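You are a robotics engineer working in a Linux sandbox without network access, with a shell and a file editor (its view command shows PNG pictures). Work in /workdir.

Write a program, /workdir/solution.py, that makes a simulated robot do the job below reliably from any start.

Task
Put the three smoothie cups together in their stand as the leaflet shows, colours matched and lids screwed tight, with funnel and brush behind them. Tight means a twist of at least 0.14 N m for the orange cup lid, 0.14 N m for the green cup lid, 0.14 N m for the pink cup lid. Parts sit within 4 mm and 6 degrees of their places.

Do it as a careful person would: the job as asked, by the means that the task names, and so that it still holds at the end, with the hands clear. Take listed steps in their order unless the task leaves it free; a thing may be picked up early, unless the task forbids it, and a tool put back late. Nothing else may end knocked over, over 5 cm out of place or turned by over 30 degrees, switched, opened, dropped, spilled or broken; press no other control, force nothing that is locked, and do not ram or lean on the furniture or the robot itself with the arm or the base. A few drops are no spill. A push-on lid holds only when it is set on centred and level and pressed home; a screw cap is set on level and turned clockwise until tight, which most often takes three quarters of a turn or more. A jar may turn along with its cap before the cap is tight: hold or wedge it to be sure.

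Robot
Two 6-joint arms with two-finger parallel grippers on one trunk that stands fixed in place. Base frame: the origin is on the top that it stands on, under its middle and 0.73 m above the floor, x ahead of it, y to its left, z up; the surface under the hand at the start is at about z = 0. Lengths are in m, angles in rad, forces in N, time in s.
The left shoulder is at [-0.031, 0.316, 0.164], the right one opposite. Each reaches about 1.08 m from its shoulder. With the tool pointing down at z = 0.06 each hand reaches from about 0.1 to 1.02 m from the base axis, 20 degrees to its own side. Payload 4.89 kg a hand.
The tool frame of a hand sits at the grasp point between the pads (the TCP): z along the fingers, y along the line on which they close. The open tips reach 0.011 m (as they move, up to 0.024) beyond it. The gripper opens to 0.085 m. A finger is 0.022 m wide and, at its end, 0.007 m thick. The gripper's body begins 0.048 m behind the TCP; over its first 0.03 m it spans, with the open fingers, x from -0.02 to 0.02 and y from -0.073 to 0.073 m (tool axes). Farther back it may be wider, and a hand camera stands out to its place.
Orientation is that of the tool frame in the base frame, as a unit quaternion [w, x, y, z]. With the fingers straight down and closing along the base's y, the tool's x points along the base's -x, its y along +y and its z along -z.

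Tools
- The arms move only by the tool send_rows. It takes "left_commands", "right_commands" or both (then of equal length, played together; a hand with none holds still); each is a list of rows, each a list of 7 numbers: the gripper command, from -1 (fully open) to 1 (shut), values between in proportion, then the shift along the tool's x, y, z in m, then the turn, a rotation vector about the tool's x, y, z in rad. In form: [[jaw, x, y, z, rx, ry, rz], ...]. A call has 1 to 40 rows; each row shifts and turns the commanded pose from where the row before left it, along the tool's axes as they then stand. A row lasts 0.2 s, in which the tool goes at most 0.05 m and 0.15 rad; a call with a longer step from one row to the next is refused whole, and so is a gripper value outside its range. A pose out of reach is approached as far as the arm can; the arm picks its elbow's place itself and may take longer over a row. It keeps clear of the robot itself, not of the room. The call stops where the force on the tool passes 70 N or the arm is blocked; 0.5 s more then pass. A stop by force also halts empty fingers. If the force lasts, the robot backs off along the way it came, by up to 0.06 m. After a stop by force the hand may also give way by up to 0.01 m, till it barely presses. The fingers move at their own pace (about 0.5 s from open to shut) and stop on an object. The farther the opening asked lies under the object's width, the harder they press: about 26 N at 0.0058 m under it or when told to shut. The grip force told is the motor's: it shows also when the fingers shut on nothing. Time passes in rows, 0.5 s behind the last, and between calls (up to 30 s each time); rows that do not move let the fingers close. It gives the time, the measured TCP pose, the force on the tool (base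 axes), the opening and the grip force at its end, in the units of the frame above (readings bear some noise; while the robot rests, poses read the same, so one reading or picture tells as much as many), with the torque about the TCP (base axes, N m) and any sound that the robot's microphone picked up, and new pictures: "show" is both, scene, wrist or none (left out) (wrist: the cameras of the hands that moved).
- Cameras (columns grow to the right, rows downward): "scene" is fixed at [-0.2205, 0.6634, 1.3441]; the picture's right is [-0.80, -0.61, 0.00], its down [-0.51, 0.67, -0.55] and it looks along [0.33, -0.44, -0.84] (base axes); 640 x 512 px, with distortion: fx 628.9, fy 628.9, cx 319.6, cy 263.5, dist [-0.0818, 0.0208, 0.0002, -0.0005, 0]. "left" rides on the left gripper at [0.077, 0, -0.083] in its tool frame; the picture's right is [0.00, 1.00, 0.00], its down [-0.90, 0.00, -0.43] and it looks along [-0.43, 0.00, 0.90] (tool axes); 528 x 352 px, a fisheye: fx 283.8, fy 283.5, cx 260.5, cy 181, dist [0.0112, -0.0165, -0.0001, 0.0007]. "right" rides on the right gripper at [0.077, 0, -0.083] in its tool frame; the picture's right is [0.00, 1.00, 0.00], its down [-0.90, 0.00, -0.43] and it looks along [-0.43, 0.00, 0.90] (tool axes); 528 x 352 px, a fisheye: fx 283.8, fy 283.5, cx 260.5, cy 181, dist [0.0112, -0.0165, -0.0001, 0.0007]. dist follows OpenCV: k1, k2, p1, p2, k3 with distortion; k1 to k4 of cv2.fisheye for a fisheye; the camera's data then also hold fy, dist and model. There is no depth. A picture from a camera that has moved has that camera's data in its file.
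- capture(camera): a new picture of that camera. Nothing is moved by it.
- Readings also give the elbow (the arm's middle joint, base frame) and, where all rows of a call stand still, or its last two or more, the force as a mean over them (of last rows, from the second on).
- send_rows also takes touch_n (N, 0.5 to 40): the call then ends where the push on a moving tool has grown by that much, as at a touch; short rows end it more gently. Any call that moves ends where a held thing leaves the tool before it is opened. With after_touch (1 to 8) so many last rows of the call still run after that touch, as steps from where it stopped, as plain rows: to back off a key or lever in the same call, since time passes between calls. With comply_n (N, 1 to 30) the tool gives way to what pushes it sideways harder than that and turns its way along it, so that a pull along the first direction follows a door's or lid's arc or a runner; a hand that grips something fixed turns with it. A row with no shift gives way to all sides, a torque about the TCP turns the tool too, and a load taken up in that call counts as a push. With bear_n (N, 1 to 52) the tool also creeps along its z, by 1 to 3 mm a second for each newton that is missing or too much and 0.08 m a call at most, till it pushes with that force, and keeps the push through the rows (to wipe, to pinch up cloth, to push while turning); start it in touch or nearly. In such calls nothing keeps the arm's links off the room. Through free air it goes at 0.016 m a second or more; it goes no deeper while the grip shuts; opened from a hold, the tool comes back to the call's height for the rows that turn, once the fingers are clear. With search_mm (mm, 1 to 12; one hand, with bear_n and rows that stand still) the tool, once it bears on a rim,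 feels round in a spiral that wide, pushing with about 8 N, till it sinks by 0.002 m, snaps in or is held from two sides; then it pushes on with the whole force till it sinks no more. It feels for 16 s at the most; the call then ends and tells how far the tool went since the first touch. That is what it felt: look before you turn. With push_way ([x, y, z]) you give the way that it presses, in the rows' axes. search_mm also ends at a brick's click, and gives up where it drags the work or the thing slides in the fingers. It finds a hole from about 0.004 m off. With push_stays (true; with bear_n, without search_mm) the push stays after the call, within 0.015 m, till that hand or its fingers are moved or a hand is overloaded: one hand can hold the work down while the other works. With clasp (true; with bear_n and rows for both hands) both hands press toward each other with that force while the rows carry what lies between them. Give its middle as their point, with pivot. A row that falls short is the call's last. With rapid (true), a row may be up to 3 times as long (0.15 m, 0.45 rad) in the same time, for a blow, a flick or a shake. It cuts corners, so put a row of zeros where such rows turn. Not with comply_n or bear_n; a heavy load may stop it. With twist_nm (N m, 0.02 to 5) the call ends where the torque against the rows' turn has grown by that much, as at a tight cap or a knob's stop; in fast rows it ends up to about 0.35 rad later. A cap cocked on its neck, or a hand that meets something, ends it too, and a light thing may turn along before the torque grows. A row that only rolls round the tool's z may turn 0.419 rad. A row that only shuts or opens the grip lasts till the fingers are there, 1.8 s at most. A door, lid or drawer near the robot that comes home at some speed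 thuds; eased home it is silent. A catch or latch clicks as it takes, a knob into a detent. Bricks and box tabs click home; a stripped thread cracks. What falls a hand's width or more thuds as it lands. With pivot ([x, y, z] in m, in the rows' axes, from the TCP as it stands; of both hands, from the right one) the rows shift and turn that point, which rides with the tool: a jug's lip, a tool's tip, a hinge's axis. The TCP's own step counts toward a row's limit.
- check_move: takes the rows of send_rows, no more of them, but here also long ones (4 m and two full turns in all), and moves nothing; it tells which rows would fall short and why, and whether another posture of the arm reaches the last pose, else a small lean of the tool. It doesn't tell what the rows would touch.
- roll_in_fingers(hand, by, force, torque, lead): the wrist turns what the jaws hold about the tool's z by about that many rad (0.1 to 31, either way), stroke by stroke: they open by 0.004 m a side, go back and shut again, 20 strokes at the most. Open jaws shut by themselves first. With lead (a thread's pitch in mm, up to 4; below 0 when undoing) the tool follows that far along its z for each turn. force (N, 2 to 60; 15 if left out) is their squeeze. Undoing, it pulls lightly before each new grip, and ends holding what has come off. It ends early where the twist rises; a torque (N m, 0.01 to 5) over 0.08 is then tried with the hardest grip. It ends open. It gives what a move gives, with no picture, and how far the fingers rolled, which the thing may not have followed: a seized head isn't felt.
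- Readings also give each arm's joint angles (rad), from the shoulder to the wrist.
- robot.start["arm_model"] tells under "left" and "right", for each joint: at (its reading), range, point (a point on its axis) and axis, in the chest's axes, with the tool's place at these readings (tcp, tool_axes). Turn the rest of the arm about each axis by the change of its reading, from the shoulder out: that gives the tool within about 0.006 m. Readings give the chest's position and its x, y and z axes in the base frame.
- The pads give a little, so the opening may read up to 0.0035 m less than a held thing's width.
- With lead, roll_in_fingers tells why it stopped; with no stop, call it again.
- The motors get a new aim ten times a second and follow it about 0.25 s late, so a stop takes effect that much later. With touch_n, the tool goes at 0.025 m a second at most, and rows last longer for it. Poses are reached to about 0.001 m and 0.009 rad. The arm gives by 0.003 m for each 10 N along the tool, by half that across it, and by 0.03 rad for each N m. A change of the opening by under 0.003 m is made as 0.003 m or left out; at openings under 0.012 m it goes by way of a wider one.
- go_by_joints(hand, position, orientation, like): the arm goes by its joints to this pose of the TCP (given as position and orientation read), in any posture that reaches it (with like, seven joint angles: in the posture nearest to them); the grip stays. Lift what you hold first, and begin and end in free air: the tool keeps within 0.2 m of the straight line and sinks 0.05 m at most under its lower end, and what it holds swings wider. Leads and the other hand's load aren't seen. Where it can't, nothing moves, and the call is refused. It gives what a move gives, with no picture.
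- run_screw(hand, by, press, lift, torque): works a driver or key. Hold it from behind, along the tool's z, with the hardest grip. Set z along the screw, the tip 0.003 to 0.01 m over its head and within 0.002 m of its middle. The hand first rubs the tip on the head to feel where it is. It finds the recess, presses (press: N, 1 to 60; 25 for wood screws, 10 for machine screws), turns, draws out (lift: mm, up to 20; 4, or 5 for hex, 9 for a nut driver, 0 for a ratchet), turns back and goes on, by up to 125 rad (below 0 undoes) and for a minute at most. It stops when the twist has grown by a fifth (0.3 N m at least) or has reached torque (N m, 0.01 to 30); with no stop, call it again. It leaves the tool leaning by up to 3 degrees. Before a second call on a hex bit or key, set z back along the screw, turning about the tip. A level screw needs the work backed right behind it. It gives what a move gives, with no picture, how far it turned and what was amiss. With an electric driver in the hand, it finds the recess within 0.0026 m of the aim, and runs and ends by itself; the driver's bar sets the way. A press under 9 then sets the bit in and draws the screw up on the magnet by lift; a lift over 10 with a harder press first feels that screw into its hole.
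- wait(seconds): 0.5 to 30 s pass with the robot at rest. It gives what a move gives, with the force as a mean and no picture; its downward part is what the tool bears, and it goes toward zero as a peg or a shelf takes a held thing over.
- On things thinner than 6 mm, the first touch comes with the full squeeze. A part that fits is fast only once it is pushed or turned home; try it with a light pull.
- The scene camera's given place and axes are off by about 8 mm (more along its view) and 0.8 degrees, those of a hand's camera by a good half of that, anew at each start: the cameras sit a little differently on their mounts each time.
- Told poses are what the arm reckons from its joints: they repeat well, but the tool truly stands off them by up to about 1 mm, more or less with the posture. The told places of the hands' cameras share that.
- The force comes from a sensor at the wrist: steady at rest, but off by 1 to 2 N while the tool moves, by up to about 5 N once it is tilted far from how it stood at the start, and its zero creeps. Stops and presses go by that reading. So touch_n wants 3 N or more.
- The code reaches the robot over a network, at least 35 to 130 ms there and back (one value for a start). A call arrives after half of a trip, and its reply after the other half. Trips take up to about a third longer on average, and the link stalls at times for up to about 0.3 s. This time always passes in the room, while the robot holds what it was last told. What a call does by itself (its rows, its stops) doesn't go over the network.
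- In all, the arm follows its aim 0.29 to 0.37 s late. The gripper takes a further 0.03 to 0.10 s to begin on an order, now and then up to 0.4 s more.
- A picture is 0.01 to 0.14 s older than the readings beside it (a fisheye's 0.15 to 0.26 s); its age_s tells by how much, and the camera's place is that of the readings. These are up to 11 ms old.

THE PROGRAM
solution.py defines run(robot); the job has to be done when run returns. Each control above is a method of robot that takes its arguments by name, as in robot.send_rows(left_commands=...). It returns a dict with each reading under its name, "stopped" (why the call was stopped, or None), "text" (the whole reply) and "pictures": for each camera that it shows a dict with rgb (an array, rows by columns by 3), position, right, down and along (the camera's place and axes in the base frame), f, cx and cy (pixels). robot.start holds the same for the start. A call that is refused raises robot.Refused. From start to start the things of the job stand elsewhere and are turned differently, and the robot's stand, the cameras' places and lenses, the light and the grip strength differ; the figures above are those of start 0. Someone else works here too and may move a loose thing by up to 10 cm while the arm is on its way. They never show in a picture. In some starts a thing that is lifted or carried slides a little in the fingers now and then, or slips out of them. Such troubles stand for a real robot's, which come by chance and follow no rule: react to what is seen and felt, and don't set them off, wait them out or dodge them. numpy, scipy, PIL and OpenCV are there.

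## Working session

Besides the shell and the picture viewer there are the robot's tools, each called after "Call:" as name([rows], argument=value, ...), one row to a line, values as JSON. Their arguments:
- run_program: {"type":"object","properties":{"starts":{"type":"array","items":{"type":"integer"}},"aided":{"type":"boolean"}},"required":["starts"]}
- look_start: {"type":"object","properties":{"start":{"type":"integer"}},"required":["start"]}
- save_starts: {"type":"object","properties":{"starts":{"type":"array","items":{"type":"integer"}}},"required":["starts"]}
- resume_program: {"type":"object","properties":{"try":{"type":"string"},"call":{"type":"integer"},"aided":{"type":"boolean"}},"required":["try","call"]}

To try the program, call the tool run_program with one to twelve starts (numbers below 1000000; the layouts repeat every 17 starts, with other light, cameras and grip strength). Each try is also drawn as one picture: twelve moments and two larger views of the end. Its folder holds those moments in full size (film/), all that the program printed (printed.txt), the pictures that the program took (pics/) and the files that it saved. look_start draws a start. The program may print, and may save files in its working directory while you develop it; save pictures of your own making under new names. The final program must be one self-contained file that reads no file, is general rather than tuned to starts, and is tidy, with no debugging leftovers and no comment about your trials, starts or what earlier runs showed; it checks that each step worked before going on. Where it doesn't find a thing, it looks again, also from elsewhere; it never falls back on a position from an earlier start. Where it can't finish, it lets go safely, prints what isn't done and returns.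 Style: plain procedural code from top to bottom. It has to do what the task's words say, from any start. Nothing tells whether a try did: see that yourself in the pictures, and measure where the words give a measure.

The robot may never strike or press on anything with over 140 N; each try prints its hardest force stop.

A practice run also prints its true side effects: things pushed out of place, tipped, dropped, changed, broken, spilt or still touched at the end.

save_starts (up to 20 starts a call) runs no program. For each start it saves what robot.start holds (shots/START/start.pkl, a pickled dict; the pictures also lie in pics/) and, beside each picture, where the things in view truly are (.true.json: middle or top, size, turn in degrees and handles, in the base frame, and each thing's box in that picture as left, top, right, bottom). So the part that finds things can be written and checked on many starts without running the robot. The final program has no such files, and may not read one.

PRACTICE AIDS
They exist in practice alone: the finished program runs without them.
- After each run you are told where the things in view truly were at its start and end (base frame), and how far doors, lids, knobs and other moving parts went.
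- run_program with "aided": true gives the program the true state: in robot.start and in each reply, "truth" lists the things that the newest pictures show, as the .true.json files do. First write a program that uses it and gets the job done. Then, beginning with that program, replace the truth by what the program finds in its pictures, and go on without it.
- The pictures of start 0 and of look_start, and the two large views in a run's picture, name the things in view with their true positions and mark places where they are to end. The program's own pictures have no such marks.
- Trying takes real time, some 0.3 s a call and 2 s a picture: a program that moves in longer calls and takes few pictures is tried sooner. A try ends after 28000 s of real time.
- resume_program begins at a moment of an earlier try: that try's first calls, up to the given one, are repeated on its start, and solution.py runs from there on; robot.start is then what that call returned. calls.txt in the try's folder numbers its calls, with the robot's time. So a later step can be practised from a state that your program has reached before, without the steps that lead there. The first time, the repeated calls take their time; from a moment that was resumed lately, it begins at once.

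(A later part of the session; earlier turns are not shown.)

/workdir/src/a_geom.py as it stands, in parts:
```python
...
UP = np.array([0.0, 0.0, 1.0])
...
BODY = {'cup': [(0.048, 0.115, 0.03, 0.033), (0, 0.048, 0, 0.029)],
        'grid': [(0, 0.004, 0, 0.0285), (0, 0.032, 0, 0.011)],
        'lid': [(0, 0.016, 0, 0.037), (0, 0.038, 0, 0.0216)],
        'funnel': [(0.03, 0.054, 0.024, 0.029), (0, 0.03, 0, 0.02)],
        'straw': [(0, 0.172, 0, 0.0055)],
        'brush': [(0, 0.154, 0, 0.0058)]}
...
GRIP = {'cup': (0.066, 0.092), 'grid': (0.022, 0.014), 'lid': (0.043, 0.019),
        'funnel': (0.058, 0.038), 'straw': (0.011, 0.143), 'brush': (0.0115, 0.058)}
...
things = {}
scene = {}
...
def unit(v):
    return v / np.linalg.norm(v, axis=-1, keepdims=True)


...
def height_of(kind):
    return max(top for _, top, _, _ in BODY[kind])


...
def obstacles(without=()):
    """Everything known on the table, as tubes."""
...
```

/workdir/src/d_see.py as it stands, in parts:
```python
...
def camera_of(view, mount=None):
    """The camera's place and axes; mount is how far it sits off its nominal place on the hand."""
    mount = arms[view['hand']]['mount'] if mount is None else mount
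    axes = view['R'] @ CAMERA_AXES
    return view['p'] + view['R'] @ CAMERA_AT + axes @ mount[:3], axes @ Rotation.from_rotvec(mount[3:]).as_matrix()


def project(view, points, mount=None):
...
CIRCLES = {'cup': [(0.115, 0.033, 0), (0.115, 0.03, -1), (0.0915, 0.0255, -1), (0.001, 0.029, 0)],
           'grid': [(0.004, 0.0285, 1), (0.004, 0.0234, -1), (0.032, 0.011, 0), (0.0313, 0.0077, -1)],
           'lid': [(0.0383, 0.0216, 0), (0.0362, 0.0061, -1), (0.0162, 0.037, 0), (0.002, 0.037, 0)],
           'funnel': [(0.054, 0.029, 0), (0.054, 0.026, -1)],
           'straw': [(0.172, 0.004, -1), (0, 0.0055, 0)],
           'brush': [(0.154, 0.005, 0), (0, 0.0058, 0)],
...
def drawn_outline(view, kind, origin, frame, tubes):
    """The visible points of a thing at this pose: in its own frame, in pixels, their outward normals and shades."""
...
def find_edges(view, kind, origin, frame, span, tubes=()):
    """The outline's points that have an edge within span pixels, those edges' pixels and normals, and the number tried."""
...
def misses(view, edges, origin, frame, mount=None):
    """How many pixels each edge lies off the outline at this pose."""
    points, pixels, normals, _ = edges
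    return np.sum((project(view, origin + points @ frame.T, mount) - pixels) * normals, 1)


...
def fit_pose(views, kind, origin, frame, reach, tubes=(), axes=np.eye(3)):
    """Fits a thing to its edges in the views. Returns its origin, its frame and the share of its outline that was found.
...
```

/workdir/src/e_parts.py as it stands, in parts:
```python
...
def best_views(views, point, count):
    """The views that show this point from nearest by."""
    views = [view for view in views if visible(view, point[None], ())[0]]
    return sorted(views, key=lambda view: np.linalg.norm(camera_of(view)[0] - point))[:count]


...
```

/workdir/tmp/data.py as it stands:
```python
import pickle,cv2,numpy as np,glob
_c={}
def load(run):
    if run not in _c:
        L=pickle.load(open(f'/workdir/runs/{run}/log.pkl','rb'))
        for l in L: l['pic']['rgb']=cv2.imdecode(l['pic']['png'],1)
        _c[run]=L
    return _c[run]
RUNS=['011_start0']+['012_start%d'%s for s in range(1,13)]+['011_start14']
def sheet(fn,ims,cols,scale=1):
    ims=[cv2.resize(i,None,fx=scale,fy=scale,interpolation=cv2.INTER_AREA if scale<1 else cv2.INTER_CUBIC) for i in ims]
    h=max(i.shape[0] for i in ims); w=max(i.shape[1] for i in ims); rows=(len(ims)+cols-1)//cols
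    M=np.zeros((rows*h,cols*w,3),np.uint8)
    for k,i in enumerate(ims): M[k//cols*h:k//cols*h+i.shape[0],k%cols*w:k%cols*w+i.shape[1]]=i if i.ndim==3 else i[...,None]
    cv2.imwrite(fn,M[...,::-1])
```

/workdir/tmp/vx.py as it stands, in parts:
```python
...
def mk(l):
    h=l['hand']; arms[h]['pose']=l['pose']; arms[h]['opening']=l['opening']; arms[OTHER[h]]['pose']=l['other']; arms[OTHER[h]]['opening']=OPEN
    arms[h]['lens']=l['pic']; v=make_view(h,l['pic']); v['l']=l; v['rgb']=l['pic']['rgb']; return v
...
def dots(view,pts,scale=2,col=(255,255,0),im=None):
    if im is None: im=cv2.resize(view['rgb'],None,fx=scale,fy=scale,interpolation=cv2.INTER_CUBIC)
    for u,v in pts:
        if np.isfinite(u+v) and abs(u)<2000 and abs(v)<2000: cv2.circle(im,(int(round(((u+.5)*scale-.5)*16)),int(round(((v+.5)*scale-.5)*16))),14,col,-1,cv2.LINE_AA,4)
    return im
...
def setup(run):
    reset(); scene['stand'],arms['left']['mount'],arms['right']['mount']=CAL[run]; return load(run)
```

View /workdir/tmp/a.png

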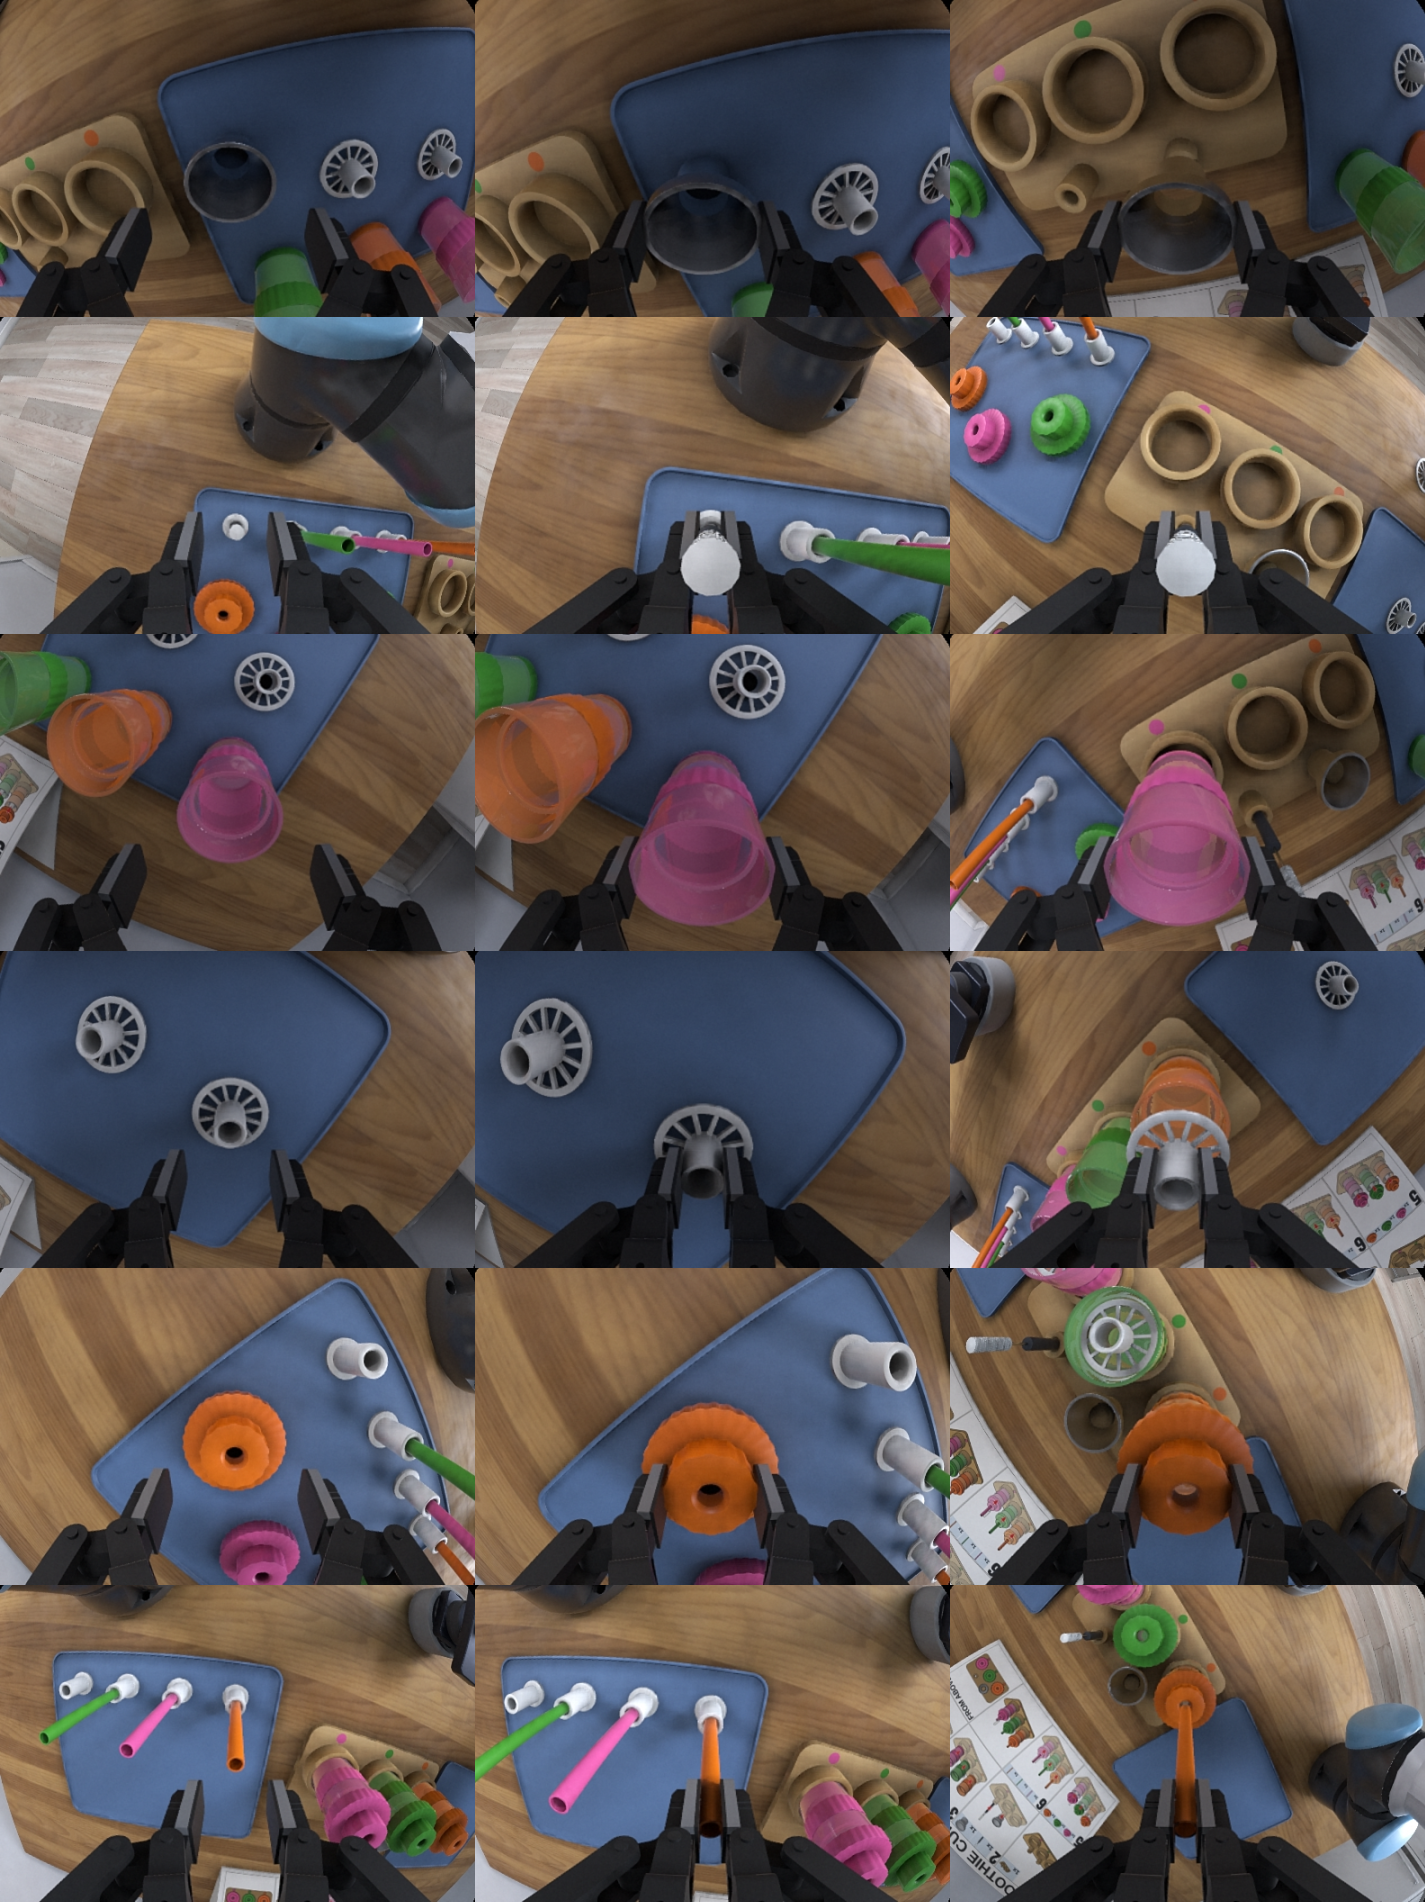

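```bash
cd /workdir && cat > tmp/v2.py <<'E'
import sys; sys.path.insert(0,'tmp')
from vx import *
ims=[]
for run in RUNS:
    L=setup(run)
    out=[]
    for i,l in enumerate(L[:-1]):
        if l['tag'].startswith('grip'):
            R=l['pose'][1]; out.append('%s %.2f'%(l['tag'].split()[-1][:5] if 'grid' not in l['tag'] else 'grid',np.arcsin(-R[2,0])))
    print(run,' '.join(out))
    if run in RUNS[:6]:
      for i,l in enumerate(L[:-1]):
        if l['tag'] in('hover brush','grip brush','above brush','placed brush'):
            v=mk(l); T=L[i+1]['things']; things.clear(); things.update(T)
            _,px,_,_=drawn_outline(v,'brush',T['brush']['foot'],np.eye(3),())
            im=dots(v,px[::2],3); c=(px.mean(0)*3).astype(int) if len(px) else np.array([780,700])
            x0=int(np.clip(c[0]-150,0,1584-300)); y0=int(np.clip(c[1]-220,0,1056-440))
            ims.append(im[y0:y0+440,x0:x0+300])
sheet('tmp/a.png',ims,8,0.8)
E
python tmp/v2.py
```

```text
011_start0 funne -0.15 brush -0.60 cup -0.00 cup -0.00 cup -0.00 grid -0.00 grid 0.45 grid -0.01 lid 0.01 lid 0.00 lid -0.00 straw 0.00 straw 0.00 straw 0.00
012_start1 funne 0.15 brush -0.60 cup 0.00 cup -0.00 cup -0.00 grid -0.15 grid 0.45 grid -0.15 lid -0.15 lid -0.00 lid -0.00 straw 0.00 straw 0.00 straw 0.00
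012_start2 funne -0.00 brush -0.60 cup 0.00 cup 0.00 cup 0.00 grid -0.15 grid 0.30 grid -0.00 lid -0.15 lid -0.01 lid -0.00 lid 0.00 straw -0.00 straw -0.30 straw -0.01
012_start3 funne -0.00 brush -0.60 cup 0.00 cup -0.00 cup -0.00 grid -0.00 grid 0.30 grid -0.00 lid -0.15 lid -0.00 lid -0.00 straw -0.00 straw -0.30 straw -0.15
012_start4 funne -0.15 brush -0.45 cup -0.00 cup 0.00 cup 0.00 grid -0.75 grid -0.60 grid -0.45 lid -0.01 lid -0.00 lid 0.00 straw 0.00 straw -0.00 straw 0.00
012_start5 funne 0.30 brush -0.75 cup 0.00 cup -0.00 cup -0.00 grid -0.15 grid 0.30 grid -0.30 lid -0.14 lid 0.00 lid 0.00 straw -0.00 straw 0.00 straw -0.00
012_start6 funne 0.15 brush -0.45 cup 0.00 cup -0.00 cup 0.00 grid -0.00 grid -0.15 grid 0.00 lid 0.00 lid -0.00 lid 0.00 straw -0.00 straw 0.00 straw 0.00
012_start7 funne -0.30 brush -0.45 cup -0.00 cup -0.01 cup -0.00 grid -0.00 grid -0.75 grid -0.00 lid 0.00 lid -0.00 lid -0.00 straw -0.00 straw -0.01 straw 0.00
012_start8 funne -0.15 brush -0.60 cup -0.00 cup -0.00 cup 0.00 grid -0.00 grid -0.45 grid 0.00 lid 0.00 lid -0.01 lid -0.00 straw 0.00 straw -0.00 straw 0.00
012_start9 funne 0.30 brush -0.60 cup 0.00 cup -0.00 cup 0.00 grid -0.15 grid -0.75 grid -0.30 lid -0.01 lid -0.00 lid 0.00 straw 0.00 straw 0.00 straw -0.01
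012_start10 funne -0.15 brush -0.60 cup 0.30 cup -0.00 cup 0.00 grid 0.00 grid 0.75 grid 0.75 grid 0.75 grid 0.75 grid 0.75 grid 0.75 grid 0.75 grid 0.75 grid 0.75 grid 0.75 grid -0.15 grid -0.15 grid -0.15 grid -0.15 grid -0.15 grid -0.15 grid -0.15 grid -0.15 grid -0.15 grid -0.15 lid 0.00 lid -0.00 lid 0.00 straw 0.00 straw -0.00 straw -0.00
012_start11 funne 0.00 brush -0.45 cup 0.00 cup -0.00 cup 0.00 grid 0.00 grid -0.30 grid 0.00 lid 0.00 lid 0.00 lid -0.00 lid -0.00 straw 0.00 straw 0.01 straw -0.00
012_start12 funne -0.30 brush -0.45 cup -0.00 cup -0.00 cup -0.00 grid -0.00 grid -0.16 grid -0.15 lid -0.01 lid -0.00 lid 0.00 straw -0.00 straw 0.00 straw -0.00
011_start14 funne -0.30 brush -0.46 cup 0.00 cup 0.01 grid -0.29 grid -0.29 cup 0.00 grid -0.30 grid 0.00 grid -0.45 lid -0.00 lid -0.00 lid 0.00 straw -0.00 straw -0.00 straw -0.00
```

View /workdir/tmp/a.png

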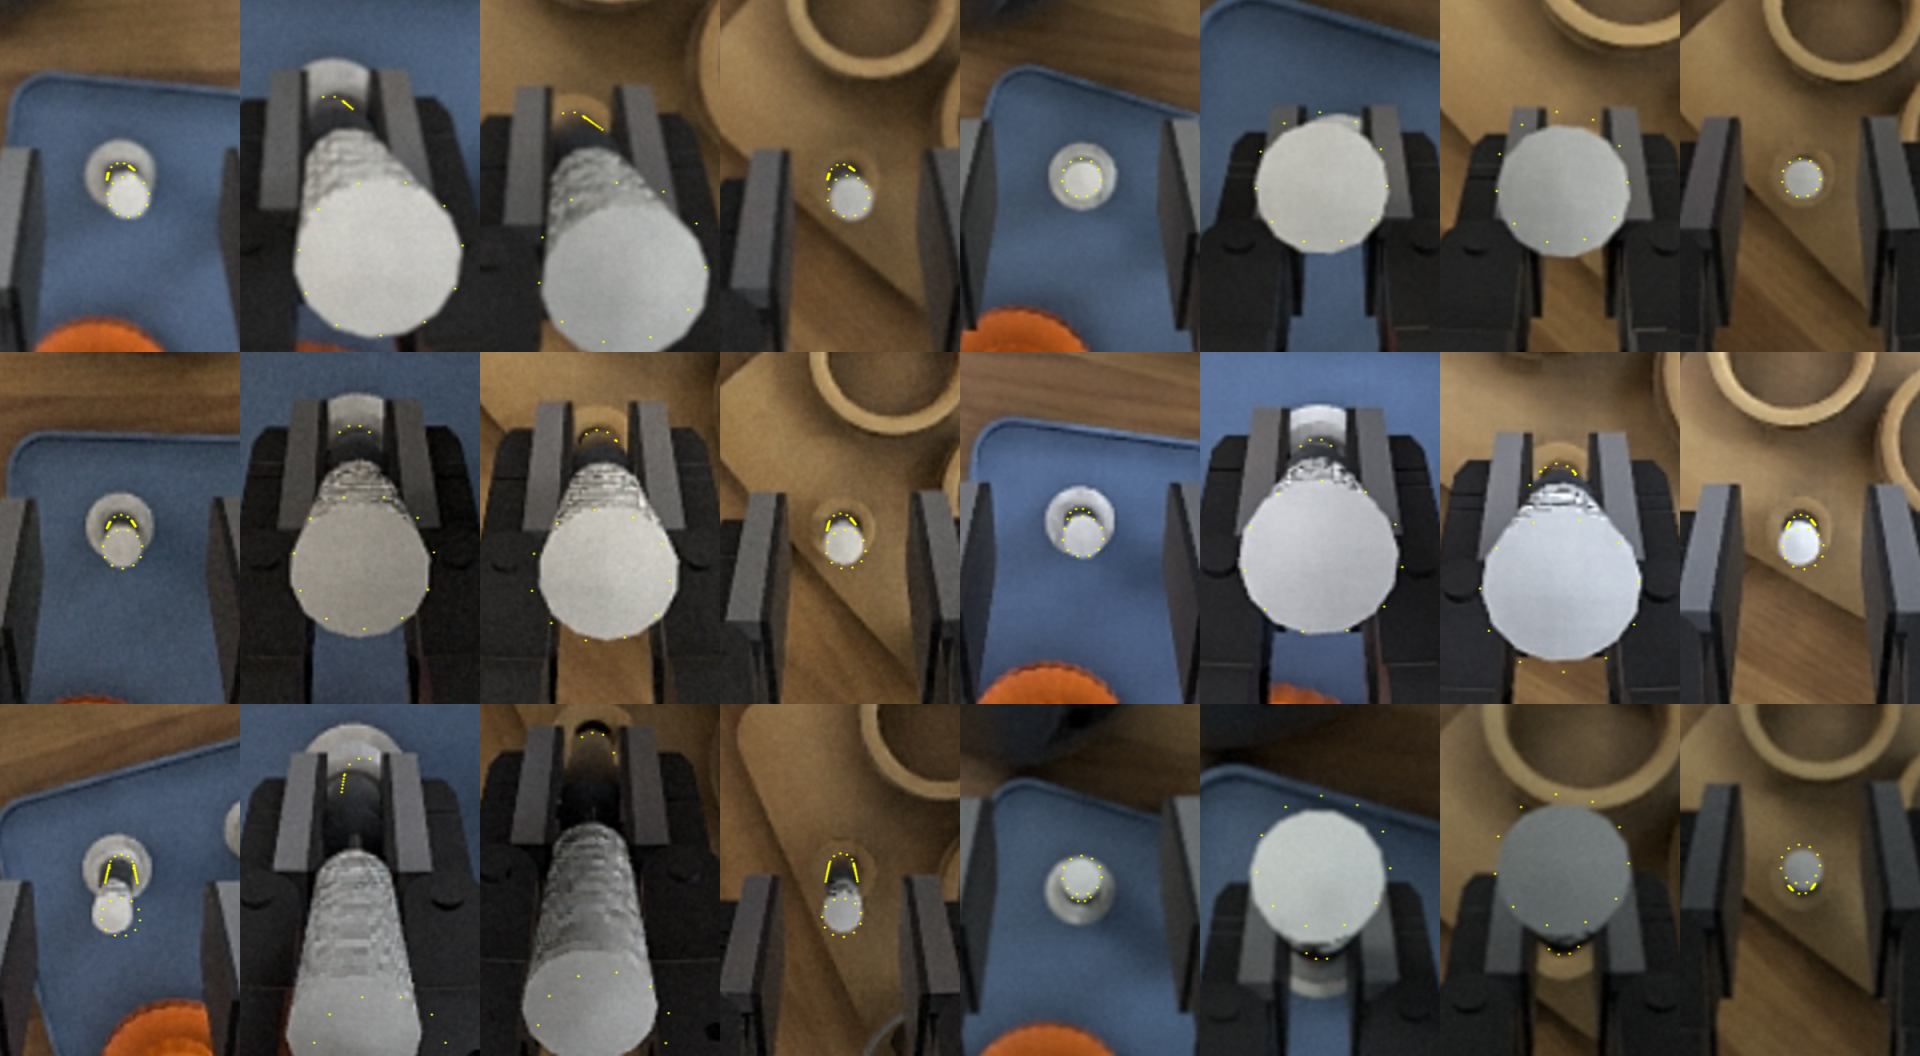

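```bash
cd /workdir && cat > tmp/t_hand.py <<'E'
import sys; sys.path.insert(0,'tmp')
from vx import *
R={}
for run in RUNS[int(sys.argv[1])::2]:
    L=setup(run)
    for i,l in enumerate(L[:-1]):
        tag,_,n=l['tag'].partition(' ')
        if tag!='above' or not L[i-1]['tag'].startswith('grip'): continue
        g=mk(L[i-1]); v=mk(l); t0=l['things'][n]; t1=L[i+1]['things'][n]; kind=t0['kind']; h=height_of(kind)
        scene['holders']=[x['foot'] for x in L[12]['things'].values() if x['kind'] in('straw','brush')]
        things.clear(); things.update(l['things'])
        H0=Rotation.from_euler('z',np.arctan2(-g['R'][1,0],-g['R'][0,0])).as_matrix()
        f,F,q0=fit_pose([g],kind,t0['foot']+[0.001,-0.001,0],H0,[.004,.004,0,0,0,0],obstacles([n]))
        hold=(g['R'].T@(f-g['p']),g['R'].T@F); tt=time.time()
        o,O=v['p']+v['R']@hold[0],v['R']@hold[1]
        qk=fit_pose([v],kind,o,O,[0.0002,0.0002,0,0,0,0],(),O)[2]
        f1,F1,q=fit_pose([v],kind,o,O,[0.004,0.0005,0.014,0,0.16,0],(),O)
        tt=time.time()-tt
        tilt=np.degrees(Rotation.from_matrix(O.T@F1).as_rotvec()[1]); piv=(GRIP[kind][1]+0.01)
        d=O.T@(f1+piv*F1[:,2]-o-piv*O[:,2])*1000
        c0=o+O[:,2]*h/2; c1=f1+F1[:,2]*h/2; c=t1['centre']
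        e0,e1=O.T@(c0-c)*1000,O.T@(c1-c)*1000; slid=np.linalg.norm(e0)>2.2 or t1['tilt']>1
        R.setdefault(kind,[]).append((slid,q0,qk,q,*e0,*e1,tilt,*(O.T@(f1-o)*1000),tt))
        if slid or np.linalg.norm(e1)>2.5 or abs(tilt)>2 or q-qk>0.2: print(run,i,n,'q %.2f %.2f %.2f'%(q0,qk,q),'kept',e0.round(1),'free',e1.round(1),'d',d.round(1),'tilt %.1f true %d'%(tilt,t1['tilt']))
pickle.dump(R,open('tmp/hand%s.pkl'%sys.argv[1],'wb'))
E
cat > tmp/t_hand2.py <<'E'
import pickle,numpy as np
np.set_printoptions(precision=2,suppress=True,linewidth=190)
A,B=[pickle.load(open('tmp/hand%d.pkl'%i,'rb')) for i in (0,1)]
for k in A:
    x=np.array(A[k]+B[k]); x=x[x[:,0]==0]
    print(k,len(x),'q grip',np.percentile(x[:,1],[0,50]),'q kept',np.percentile(x[:,2],[0,10,50]),'q free',np.percentile(x[:,3],[0,10,50]),'gain',np.percentile(x[:,3]-x[:,2],[50,90,100]),'t',x[:,-1].mean().round(2))
    print('   kept',x[:,4:7].mean(0),x[:,4:7].std(0),'free',x[:,7:10].mean(0),x[:,7:10].std(0),'tilt',x[:,10].mean().round(2),x[:,10].std().round(2),'foot diff',x[:,11:14].mean(0),x[:,11:14].std(0))
E
export OMP_NUM_THREADS=1; (timeout 550 python tmp/t_hand.py 0 > tmp/o1.txt 2>&1 &  timeout 550 python tmp/t_hand.py 1 > tmp/o2.txt 2>&1; wait); cat tmp/o1.txt tmp/o2.txt; python tmp/t_hand2.py
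```

```text
011_start0 18 brush q 0.53 0.13 0.75 kept [ 1.2 -0.6 -0.9] free [-0.8 -0.6  4.1] d [-2.1 -0.   5. ] tilt 0.1 true 1
011_start0 72 orange straw q 0.85 0.73 0.76 kept [ 0.5  0.6 -1.1] free [ 1.1  0.7 -2.8] d [ 1.2  0.1 -1.7] tilt 0.5 true 0
011_start0 76 green straw q 0.79 0.77 0.84 kept [ 2.   1.  -0.3] free [-0.4  1.   1.4] d [-2.1 -0.1  1.7] tilt 0.3 true 0
011_start0 80 pink straw q 0.89 0.67 0.84 kept [0.6 1.1 0.2] free [-3.4  0.7  6.2] d [-5.1 -0.5  6. ] tilt -1.0 true 0
012_start2 18 brush q 0.88 0.69 0.90 kept [-0.4  0.2  0.3] free [-1.3  0.4  0.1] d [-1.   0.2 -0.2] tilt 0.8 true 0
012_start2 75 orange straw q 0.86 0.86 0.90 kept [ 0.2 -0.3  0.4] free [-2.7 -0.5  4.5] d [-3.7 -0.2  4.1] tilt -0.7 true 0
012_start2 79 green straw q 0.76 0.92 0.93 kept [-0.3 -0.1  0.6] free [-3.3 -0.2  9.9] d [-3.8 -0.1  9.4] tilt -0.7 true 0
012_start2 83 pink straw q 0.84 0.89 0.89 kept [-0.6  0.1 -0.3] free [-2.9 -0.   4.2] d [-3.1 -0.1  4.5] tilt -0.7 true 1
012_start4 14 funnel q 0.85 0.16 0.79 kept [ 0.1 -0.9 11.9] free [ 0.6 -0.9 -0.4] d [  0.2   0.  -12.3] tilt -0.8 true 1
012_start4 18 brush q 0.40 0.62 0.80 kept [-2.7 -0.5  0.1] free [-3.8 -0.5  2.3] d [-1.1 -0.1  2.2] tilt 0.1 true 0
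012_start4 70 orange straw q 0.86 0.79 0.92 kept [-0.6  0.   1.4] free [-3.1  0.4  3.5] d [-3.5  0.3  2.1] tilt -0.8 true 0
012_start4 74 green straw q 0.86 0.94 0.95 kept [-1.4  0.2 -0.5] free [-3.5  0.3  4.4] d [-3.2  0.1  4.9] tilt -0.9 true 0
012_start4 78 pink straw q 0.89 0.83 0.90 kept [-1.2 -0.9  0.1] free [-3.4 -0.7  4.9] d [-3.6  0.1  4.8] tilt -1.2 true 0
012_start6 14 funnel q 0.79 0.31 0.70 kept [1.3 0.5 2.8] free [0.4 0.6 0.5] d [-2.9  0.  -2.4] tilt -5.7 true 6
012_start6 18 brush q 0.43 0.36 0.45 kept [-1.4 -1.7  0.5] free [-4.  -1.7  2.8] d [-1.2 -0.   2.4] tilt -9.0 true 0
012_start6 38 grid 2 q 0.76 0.52 0.77 kept [-0.6  0.6 -2.3] free [-1.3  0.6  2.3] d [-1.3 -0.1  4.6] tilt -3.9 true 0
012_start6 54 green lid q 0.75 0.43 0.62 kept [ 0.4 -0.6  2.7] free [ 1.1 -0.8 -0.4] d [ 0.9 -0.1 -3.1] tilt 0.7 true 0
012_start6 62 pink lid q 0.69 0.38 0.64 kept [ 0.8 -0.5  3.3] free [ 0.7 -0.4 -0.5] d [-0.1  0.  -3.8] tilt -0.1 true 0
012_start6 70 orange straw q 0.88 0.82 0.94 kept [ 1.5 -0.1 -0.1] free [-1.8 -0.2  4.1] d [-4.1 -0.1  4.2] tilt -0.7 true 0
012_start6 74 green straw q 0.83 0.88 0.92 kept [ 1.6 -0.5  0.6] free [-0.3 -0.6  3.1] d [-2.4 -0.   2.5] tilt -0.4 true 1
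012_start6 78 pink straw q 0.80 0.93 0.93 kept [ 0.1 -0.8  1.5] free [-2.  -0.9  5.4] d [-3.3 -0.1  3.9] tilt -1.0 true 0
012_start10 14 funnel q 0.84 0.62 0.84 kept [ 0.1 -0.6  0.1] free [ 0.1 -0.6  0.6] d [-0.3  0.   0.5] tilt -0.9 true 0
012_start10 18 brush q 0.77 0.70 0.96 kept [ 0.6  0.2 -0.2] free [ 0.5  0.1 -0.5] d [-0.1 -0.1 -0.2] tilt 0.4 true 0
012_start10 22 pink cup q 0.42 0.43 0.58 kept [ 2.1 -0.9 -0.2] free [ 0.6 -0.6  0.9] d [-1.4  0.3  1.1] tilt 0.1 true 0
012_start10 92 orange straw q 0.92 0.85 0.87 kept [ 0.4  0.9 -0.3] free [-2.   0.9  3.6] d [-3.1 -0.1  3.9] tilt -0.6 true 0
012_start10 96 green straw q 0.87 0.70 0.90 kept [ 2.   0.8 -0.2] free [-0.4  0.8  1.6] d [-1.9 -0.1  1.8] tilt 0.4 true 0
012_start10 100 pink straw q 0.86 0.79 0.82 kept [-0.   0.1 -0.1] free [-1.2  0.   2.6] d [-1.  -0.1  2.7] tilt 0.1 true 0
012_start12 78 pink straw q 0.93 0.96 0.94 kept [0.3 0.8 0.2] free [-1.7  0.7  3.8] d [-2.6 -0.1  3.6] tilt -0.6 true 0
012_start1 38 grid 2 q 0.86 0.50 0.63 kept [-0.2  0.1 -0.3] free [-3.4  0.2  0.7] d [-3.4  0.2  1. ] tilt -2.0 true 0
012_start1 71 orange straw q 0.90 0.86 0.95 kept [ 0.6 -0.1 -0.1] free [-2.  -0.2  5.1] d [-3.1 -0.1  5.2] tilt -0.4 true 0
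012_start1 75 green straw q 0.77 0.88 0.87 kept [ 0.4  0.5 -0.5] free [-1.5  0.3  2.1] d [-0.9 -0.2  2.6] tilt 0.9 true 0
012_start1 79 pink straw q 0.90 0.81 0.85 kept [ 0.5 -0.2 -0.4] free [-2.  -0.3  5. ] d [-3.1 -0.1  5.4] tilt -0.5 true 0
012_start3 30 orange cup q 0.64 0.35 0.67 kept [-0.4  0.5 -0.1] free [-1.7  0.4  1.9] d [-1.9 -0.1  2. ] tilt -0.7 true 1
012_start3 34 grid 1 q 0.75 0.29 0.78 kept [ 0.3  0.2 -8.2] free [-0.   0.1 -0.2] d [-0.3 -0.1  8. ] tilt -0.3 true 0
012_start3 71 orange straw q 0.91 0.87 0.92 kept [ 1.7 -0.2 -0. ] free [-1.4 -0.3  3.8] d [-3.7 -0.2  3.8] tilt -0.5 true 0
012_start3 75 green straw q 0.78 0.89 0.84 kept [-0.3 -0.3  0.1] free [-1.3 -0.3  2.3] d [-0.9  0.   2.2] tilt -0.0 true 0
012_start3 79 pink straw q 0.95 0.83 0.80 kept [ 0.  -0.1 -0. ] free [-1.8 -0.   4.4] d [-2.5  0.   4.4] tilt -0.5 true 0
012_start5 35 grid 1 q 0.76 0.65 0.86 kept [-0.2 -0.1 -1. ] free [-0.4 -0.1  0.7] d [-0.3 -0.   1.7] tilt -0.4 true 1
012_start5 75 green straw q 0.75 0.85 0.92 kept [0.9 0.2 1.9] free [-1.3 -0.3  3.9] d [-2.6 -0.5  2. ] tilt -0.3 true 0
012_start5 79 pink straw q 0.88 0.85 0.89 kept [-0.2  0.6  0.1] free [-1.7  0.6  3.5] d [-1.9  0.   3.4] tilt -0.3 true 0
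012_start7 71 orange straw q 0.88 0.75 0.90 kept [ 0.3 -0.7  0.3] free [ 2.5 -0.7  6.2] d [-3.2  0.   5.7] tilt -4.6 true 0
012_start7 79 pink straw q 0.85 0.94 0.96 kept [ 1.1 -0.3  0.3] free [-2.  -0.5  5.6] d [-4.  -0.2  5.3] tilt -0.8 true 0
012_start9 39 grid 2 q 0.89 0.54 0.76 kept [-0.3 -0.2 -0.3] free [-0.  -0.3  0.6] d [ 0.  -0.   0.9] tilt -1.7 true 2
012_start9 80 pink straw q 0.87 0.75 0.96 kept [ 1.7  0.6 -0.3] free [-3.3  0.3  6.4] d [-6.  -0.2  6.6] tilt -0.8 true 0
012_start11 18 brush q 0.45 0.51 0.70 kept [-3.1 -2.4 -0.7] free [-5.3 -1.9  5.4] d [-2.   0.5  6. ] tilt -1.3 true 0
012_start11 78 green straw q 0.75 0.72 0.93 kept [ 0.7  0.  -0.6] free [-2.2 -0.2  3.5] d [-3.5 -0.2  4.1] tilt -0.5 true 0
012_start11 82 pink straw q 0.82 0.90 0.95 kept [ 0.  -0.6 -0.6] free [-2.8 -0.8  2.4] d [-3.8 -0.2  3. ] tilt -0.8 true 0
011_start14 18 brush q 0.31 0.33 0.48 kept [ 0.2 -3.2 -0.4] free [-0.1 -2.8 -6.2] d [-0.7  0.4 -5.8] tilt 2.6 true 0
011_start14 85 green straw q 0.84 0.85 0.88 kept [1.5 0.7 0.3] free [0.  0.6 3. ] d [-1.4 -0.1  2.7] tilt -0.0 true 0
011_start14 89 pink straw q 0.90 0.85 0.84 kept [ 1.6 -0.  -0.1] free [-0.2  0.   2.7] d [-2.5  0.1  2.8] tilt -0.6 true 0
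funnel 12 q grip [0.56 0.81] q kept [0.51 0.54 0.81] q free [0.56 0.58 0.82] gain [0.03 0.06 0.21] t 0.15
   kept [ 0.34  0.02 -0.14] [0.43 0.34 0.21] free [0.22 0.02 0.3 ] [0.37 0.29 0.23] tilt -0.18 0.68 foot diff [-0.03  0.    0.44] [0.62 0.11 0.23]
brush 10 q grip [0.3  0.88] q kept [0.13 0.63 0.8 ] q free [0.73 0.75 0.91] gain [0.12 0.3  0.62] t 0.08
   kept [ 0.23  0.06 -0.18] [0.58 0.55 0.45] free [-0.19  0.11  0.31] [0.74 0.58 1.42] tilt 0.24 0.33 foot diff [-0.75  0.05  0.49] [0.92 0.13 1.63]
cup 41 q grip [0.6  0.76] q kept [0.35 0.45 0.57] q free [0.52 0.55 0.62] gain [0.06 0.12 0.32] t 0.21
   kept [ 0.61  0.29 -0.25] [0.52 0.53 0.41] free [-0.02  0.08  0.33] [0.61 0.49 0.49] tilt 0.11 0.35 foot diff [-0.74 -0.21  0.58] [0.26 0.15 0.62]
grid 39 q grip [0.72 0.85] q kept [0.5  0.61 0.71] q free [0.63 0.68 0.75] gain [0.04 0.09 0.21] t 0.14
   kept [ 0.16  0.08 -0.13] [0.44 0.39 0.34] free [-0.32  0.05  0.47] [0.8  0.39 0.51] tilt -0.68 0.59 foot diff [-0.29 -0.03  0.6 ] [0.51 0.07 0.48]
lid 40 q grip [0.6 0.8] q kept [0.55 0.61 0.68] q free [0.55 0.64 0.73] gain [0.02 0.09 0.14] t 0.16
   kept [ 0.05  0.15 -0.02] [0.61 0.5  0.46] free [ 0.06  0.19 -0.08] [0.61 0.53 0.49] tilt 0.37 0.42 foot diff [-0.11  0.03 -0.06] [0.41 0.09 0.38]
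straw 41 q grip [0.75 0.87] q kept [0.67 0.75 0.85] q free [0.76 0.82 0.9 ] gain [0.03 0.15 0.22] t 0.14
   kept [0.55 0.1  0.04] [0.82 0.5  0.57] free [-1.32  0.    3.06] [1.39 0.49 2.35] tilt -0.41 0.83 foot diff [-1.25 -0.09  3.03] [1.82 0.15 2.2 ]
```

```bash
cd /workdir && cat > tmp/t_rad.py <<'E'
import sys; sys.path.insert(0,'tmp')
from vx import *
ims=[];R={}
CIRCLES['holder']=[(0.045,0.0095,1),(0.045,0.0063,-1),(0.003,0.0145,1)]; BODY['holder']=[(0,0.045,0.0063,0.0095),(0,0.003,0,0.0145)]
for run in RUNS:
    L=setup(run)
    for i,l in enumerate(L[:-1]):
        tag,_,n=l['tag'].partition(' ')
        if tag not in('above','hover') or n.split()[-1] not in('straw',): continue
        v=mk(l); T=L[i+1]['things']; things.clear(); things.update(T); kind=T[n]['kind']
        scene['holders']=[x['foot'] for x in L[12]['things'].values() if x['kind'] in('straw','brush')]
        tb=obstacles([n]) if tag=='hover' else ()
        f,F,q=fit_pose([v],kind,T[n]['foot'],np.eye(3),[.002,.002,0,0,0,0],tb)
        e=find_edges(v,kind,f,F,3,tb); m=-misses(v,e,f,F); P=e[0]; d=np.linalg.norm(f+P-camera_of(v)[0],axis=1)
        for key,sel in (('top',P[:,2]>0.171),('wall hi',(P[:,2]>0.12)&(P[:,2]<0.171)),('wall mid',(P[:,2]>0.06)&(P[:,2]<0.12)),('wall lo',(P[:,2]>0.001)&(P[:,2]<0.06)),('foot',P[:,2]<0.001)):
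            if sel.any(): R.setdefault((tag,key),[]).append((np.median(m[sel]),np.median(m[sel]*d[sel]/0.284),sel.sum()))
        if run in RUNS[:4] and 'pink' in n:
            im=dots(v,project(v,f+P),3); c=(project(v,f+P).mean(0)*3).astype(int)
            x0=int(np.clip(c[0]-120,0,1584-240)); y0=int(np.clip(c[1]-260,0,1056-640)); ims.append(im[y0:y0+640,x0:x0+240])
    l=[l for l in L if l['tag']=='hover orange lid'][0]
for k in sorted(R): x=np.array(R[k]); print(k,len(x),x.mean(0),x.std(0))
sheet('tmp/a.png',ims,8,1)
E
python tmp/t_rad.py
```

```text
('above', 'foot') 42 [-0.0631 -0.0576 13.    ] [0.2889 0.2683 0.3086]
('above', 'top') 42 [0.5156 0.2056 7.5714] [1.1693 0.4583 1.879 ]
('above', 'wall hi') 40 [0.1488 0.0785 4.45  ] [0.5143 0.278  0.9474]
('above', 'wall lo') 42 [ 0.1242  0.1017 37.5714] [0.3089 0.2578 1.3119]
('above', 'wall mid') 42 [ 0.1203  0.0781 39.5476] [0.1629 0.1024 2.026 ]
('hover', 'foot') 1 [1.0488 1.2398 2.    ] [0. 0. 0.]
('hover', 'top') 42 [ 0.047   0.0261 20.    ] [0.1494 0.0837 0.    ]
('hover', 'wall hi') 42 [ 0.0289  0.0179 33.9524] [0.1755 0.1128 0.213 ]
('hover', 'wall lo') 42 [ 1.4332  1.4221 21.5   ] [0.6151 0.6027 2.6748]
('hover', 'wall mid') 42 [ 0.0366  0.0271 39.9762] [0.2352 0.1906 0.1525]
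```

View /workdir/tmp/a.png

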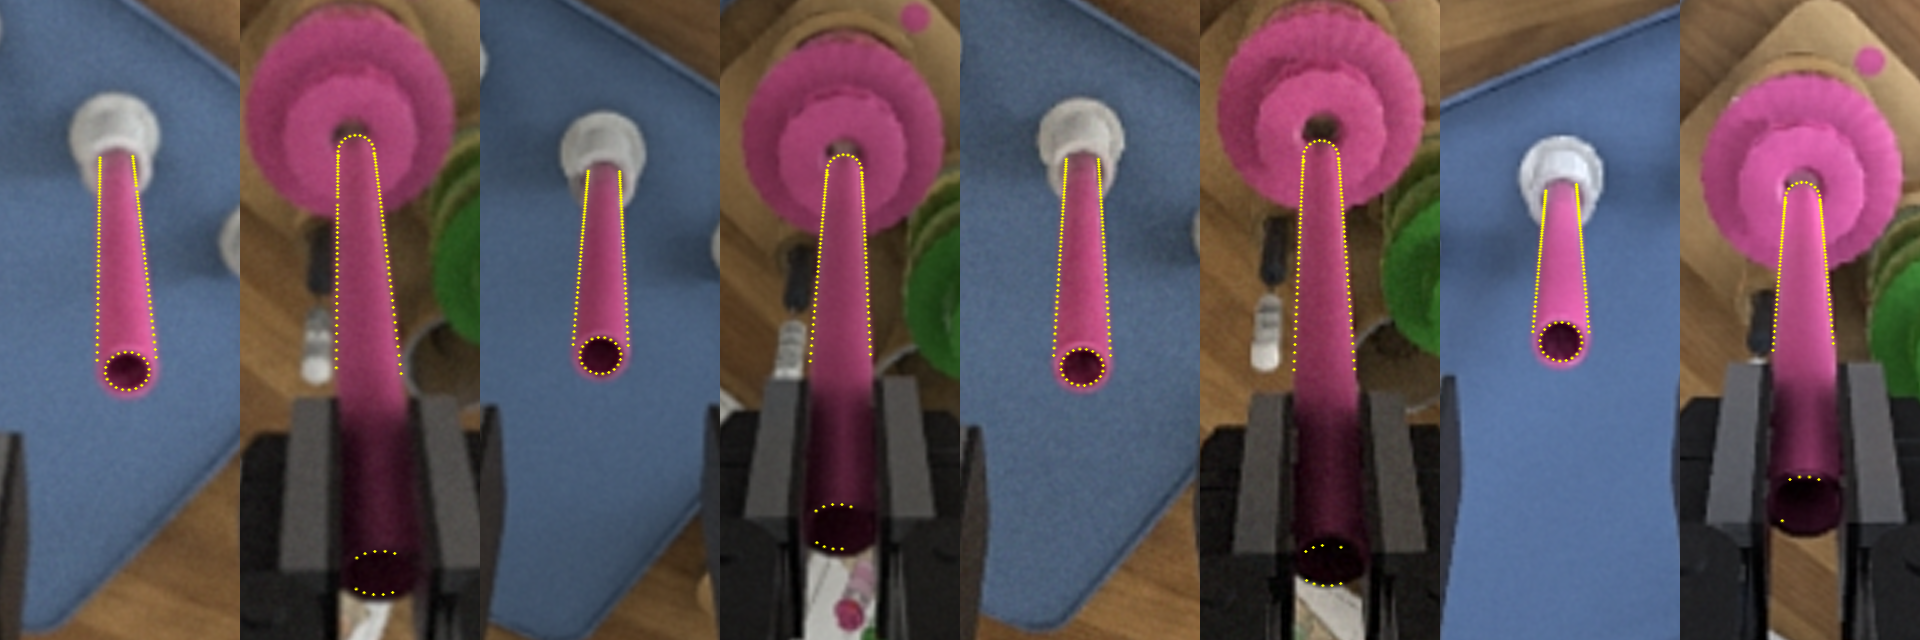

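```bash
cd /workdir && cat > tmp/t_hold.py <<'E'
import sys; sys.path.insert(0,'tmp')
from vx import *
ims=[];R={}
CIRCLES['holder']=[(0.045,0.0095,1),(0.045,0.0063,-1),(0.003,0.0145,1)]; BODY['holder']=[(0,0.045,0.0063,0.0095),(0,0.003,0,0.0145)]
for run in RUNS:
    L=setup(run); b=L[12]['things']['brush']['foot']; scene['holders']=[]
    V=[mk(l) for l in L[20:] if l['tag'].split()[0] in('hover','grip') and l['hand']=='right']
    V=best_views(V,b+0.045*UP,3)
    f,F,q=fit_pose(V,'holder',b,np.eye(3),[.003,.003,0,0,0,0])
    print(run,((f-b)*1000).round(1),round(q,2))
    for v in V:
        e=find_edges(v,'holder',f,F,3); m=-misses(v,e,f,F); P=e[0]; d=np.linalg.norm(f+P-camera_of(v)[0],axis=1)
        toward=unit((camera_of(v)[0]-f)[:2]); c=unit(P[:,:2])@toward
        for z,r,_ in CIRCLES['holder']:
            for nm,s2 in (('near',c>0.5),('side',abs(c)<0.5),('far',c<-0.5)):
                sel=(abs(np.hypot(P[:,0],P[:,1])-r)<1e-5)&s2
                if sel.any(): R.setdefault((z,r,nm),[]).append((np.median(m[sel]*d[sel]/0.284),sel.sum()))
    v=V[0]; px=drawn_outline(v,'holder',f,F,())[1]; im=dots(v,px,4); c=(px.mean(0)*4).astype(int)
    x0=int(np.clip(c[0]-130,0,2112-260)); y0=int(np.clip(c[1]-130,0,1408-260)); ims.append(im[y0:y0+260,x0:x0+260])
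for k in sorted(R): x=np.array(R[k]); print(k,len(x),np.median(x,0),x.std(0))
sheet('tmp/a.png',ims,7,1)
E
python tmp/t_hold.py
```

```text
011_start0 [-1.   0.2  0. ] 0.42
012_start1 [0.6 0.1 0. ] 0.38
012_start2 [ 0.3 -0.8  0. ] 0.4
012_start3 [ 1.2 -0.7  0. ] 0.41
012_start4 [-0.3  0.1  0. ] 0.45
012_start5 [1.2 1.5 0. ] 0.38
012_start6 [-1.1  0.6  0. ] 0.4
012_start7 [-0.8  1.   0. ] 0.46
012_start8 [-1.2  1.3  0. ] 0.41
012_start9 [-0.4 -0.   0. ] 0.38
012_start10 [-1.4  0.2  0. ] 0.44
012_start11 [1.4 0.6 0. ] 0.34
012_start12 [-1.6  0.2  0. ] 0.51
011_start14 [-0.4  1.   0. ] 0.52
(0.003, 0.0145, 'far') 38 [1.8289 2.    ] [0.9625 0.7354]
(0.003, 0.0145, 'near') 42 [ 0.5312 11.    ] [0.5409 1.5469]
(0.003, 0.0145, 'side') 42 [ 1.4413 11.    ] [0.5768 1.7431]
(0.045, 0.0063, 'far') 42 [0.4702 8.    ] [0.6086 1.2581]
(0.045, 0.0063, 'near') 42 [-0.6185  7.    ] [0.6022 0.4994]
(0.045, 0.0063, 'side') 42 [0.0069 8.    ] [0.3496 0.9063]
(0.045, 0.0095, 'far') 39 [1.8474 7.    ] [0.6872 2.5692]
(0.045, 0.0095, 'near') 41 [0.3403 9.    ] [0.5184 1.9803]
(0.045, 0.0095, 'side') 42 [1.3835 9.    ] [0.5836 2.1006]
```

View /workdir/tmp/a.png

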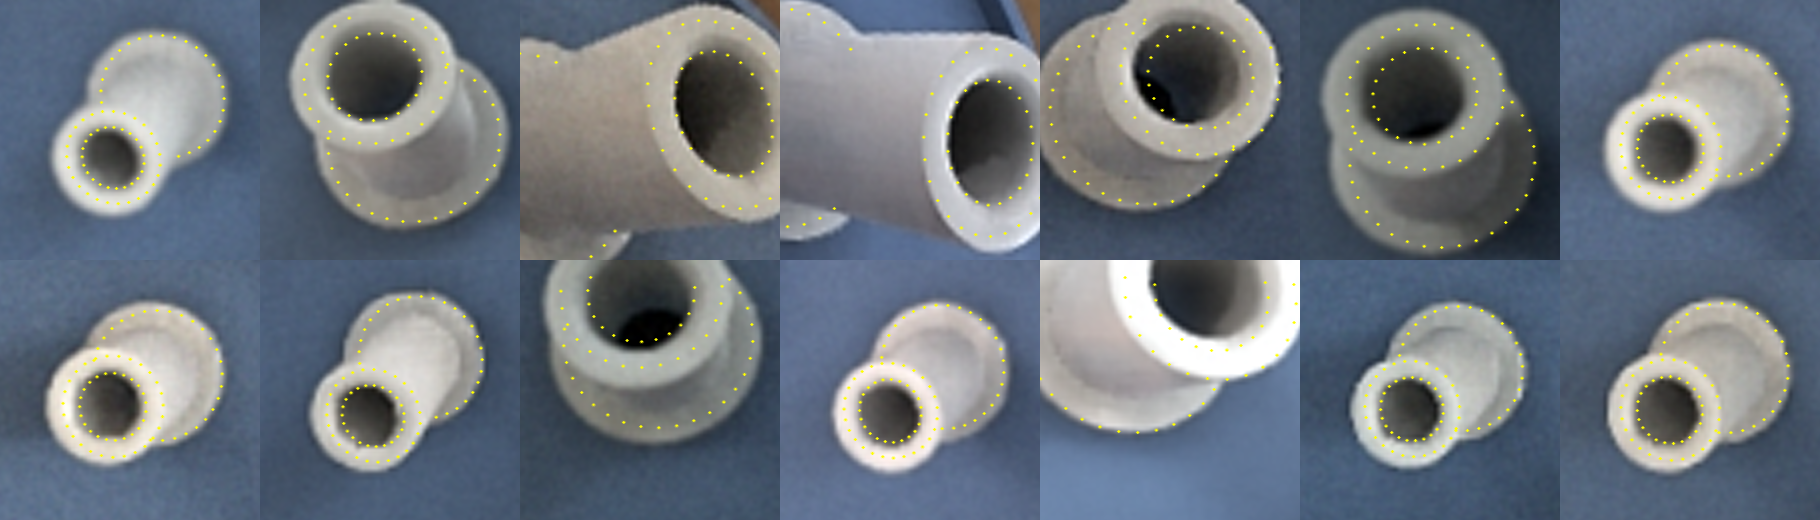

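```bash
cd /workdir && sed -i "s/^CIRCLES\['holder'\]=.*/CIRCLES['holder']=[(0.045,0.011,1),(0.045,0.0063,-1),(0.002,0.016,1)]; BODY['holder']=[(0,0.045,0.0063,0.011),(0,0.002,0,0.016)]/" tmp/t_hold.py && python tmp/t_hold.py
```

```text
011_start0 [-0.4 -0.9  0. ] 0.91
012_start1 [ 0.2 -0.3  0. ] 0.94
012_start2 [-0.6 -0.3  0. ] 0.84
012_start3 [ 0.3 -0.3  0. ] 0.76
012_start4 [ 0.3 -1.1  0. ] 0.74
012_start5 [ 0.7 -0.1  0. ] 0.96
012_start6 [ 0.2 -0.1  0. ] 0.98
012_start7 [-0.3 -0.3  0. ] 1.0
012_start8 [-1.1  0.   0. ] 0.85
012_start9 [ 0.4 -0.6  0. ] 0.94
012_start10 [-0.1 -0.3  0. ] 0.97
012_start11 [ 0.2 -0.6  0. ] 0.78
012_start12 [-0.4 -0.4  0. ] 0.97
011_start14 [0.7 0.4 0. ] 0.99
(0.002, 0.016, 'far') 37 [0.5787 2.    ] [0.27   0.4358]
(0.002, 0.016, 'near') 42 [-0.2396 12.    ] [0.2897 0.4908]
(0.002, 0.016, 'side') 42 [ 0.1128 12.    ] [0.084  1.1943]
(0.045, 0.0063, 'far') 42 [-0.24  8.  ] [0.3289 1.4013]
(0.045, 0.0063, 'near') 42 [0.3081 8.    ] [0.261 0.545]
(0.045, 0.0063, 'side') 42 [0.0971 8.    ] [0.1492 0.7634]
(0.045, 0.011, 'far') 41 [0.0803 9.    ] [0.2392 1.5848]
(0.045, 0.011, 'near') 42 [-0.0245 10.    ] [0.3882 1.9339]
(0.045, 0.011, 'side') 42 [ 0.0739 10.    ] [0.177  1.3284]
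```

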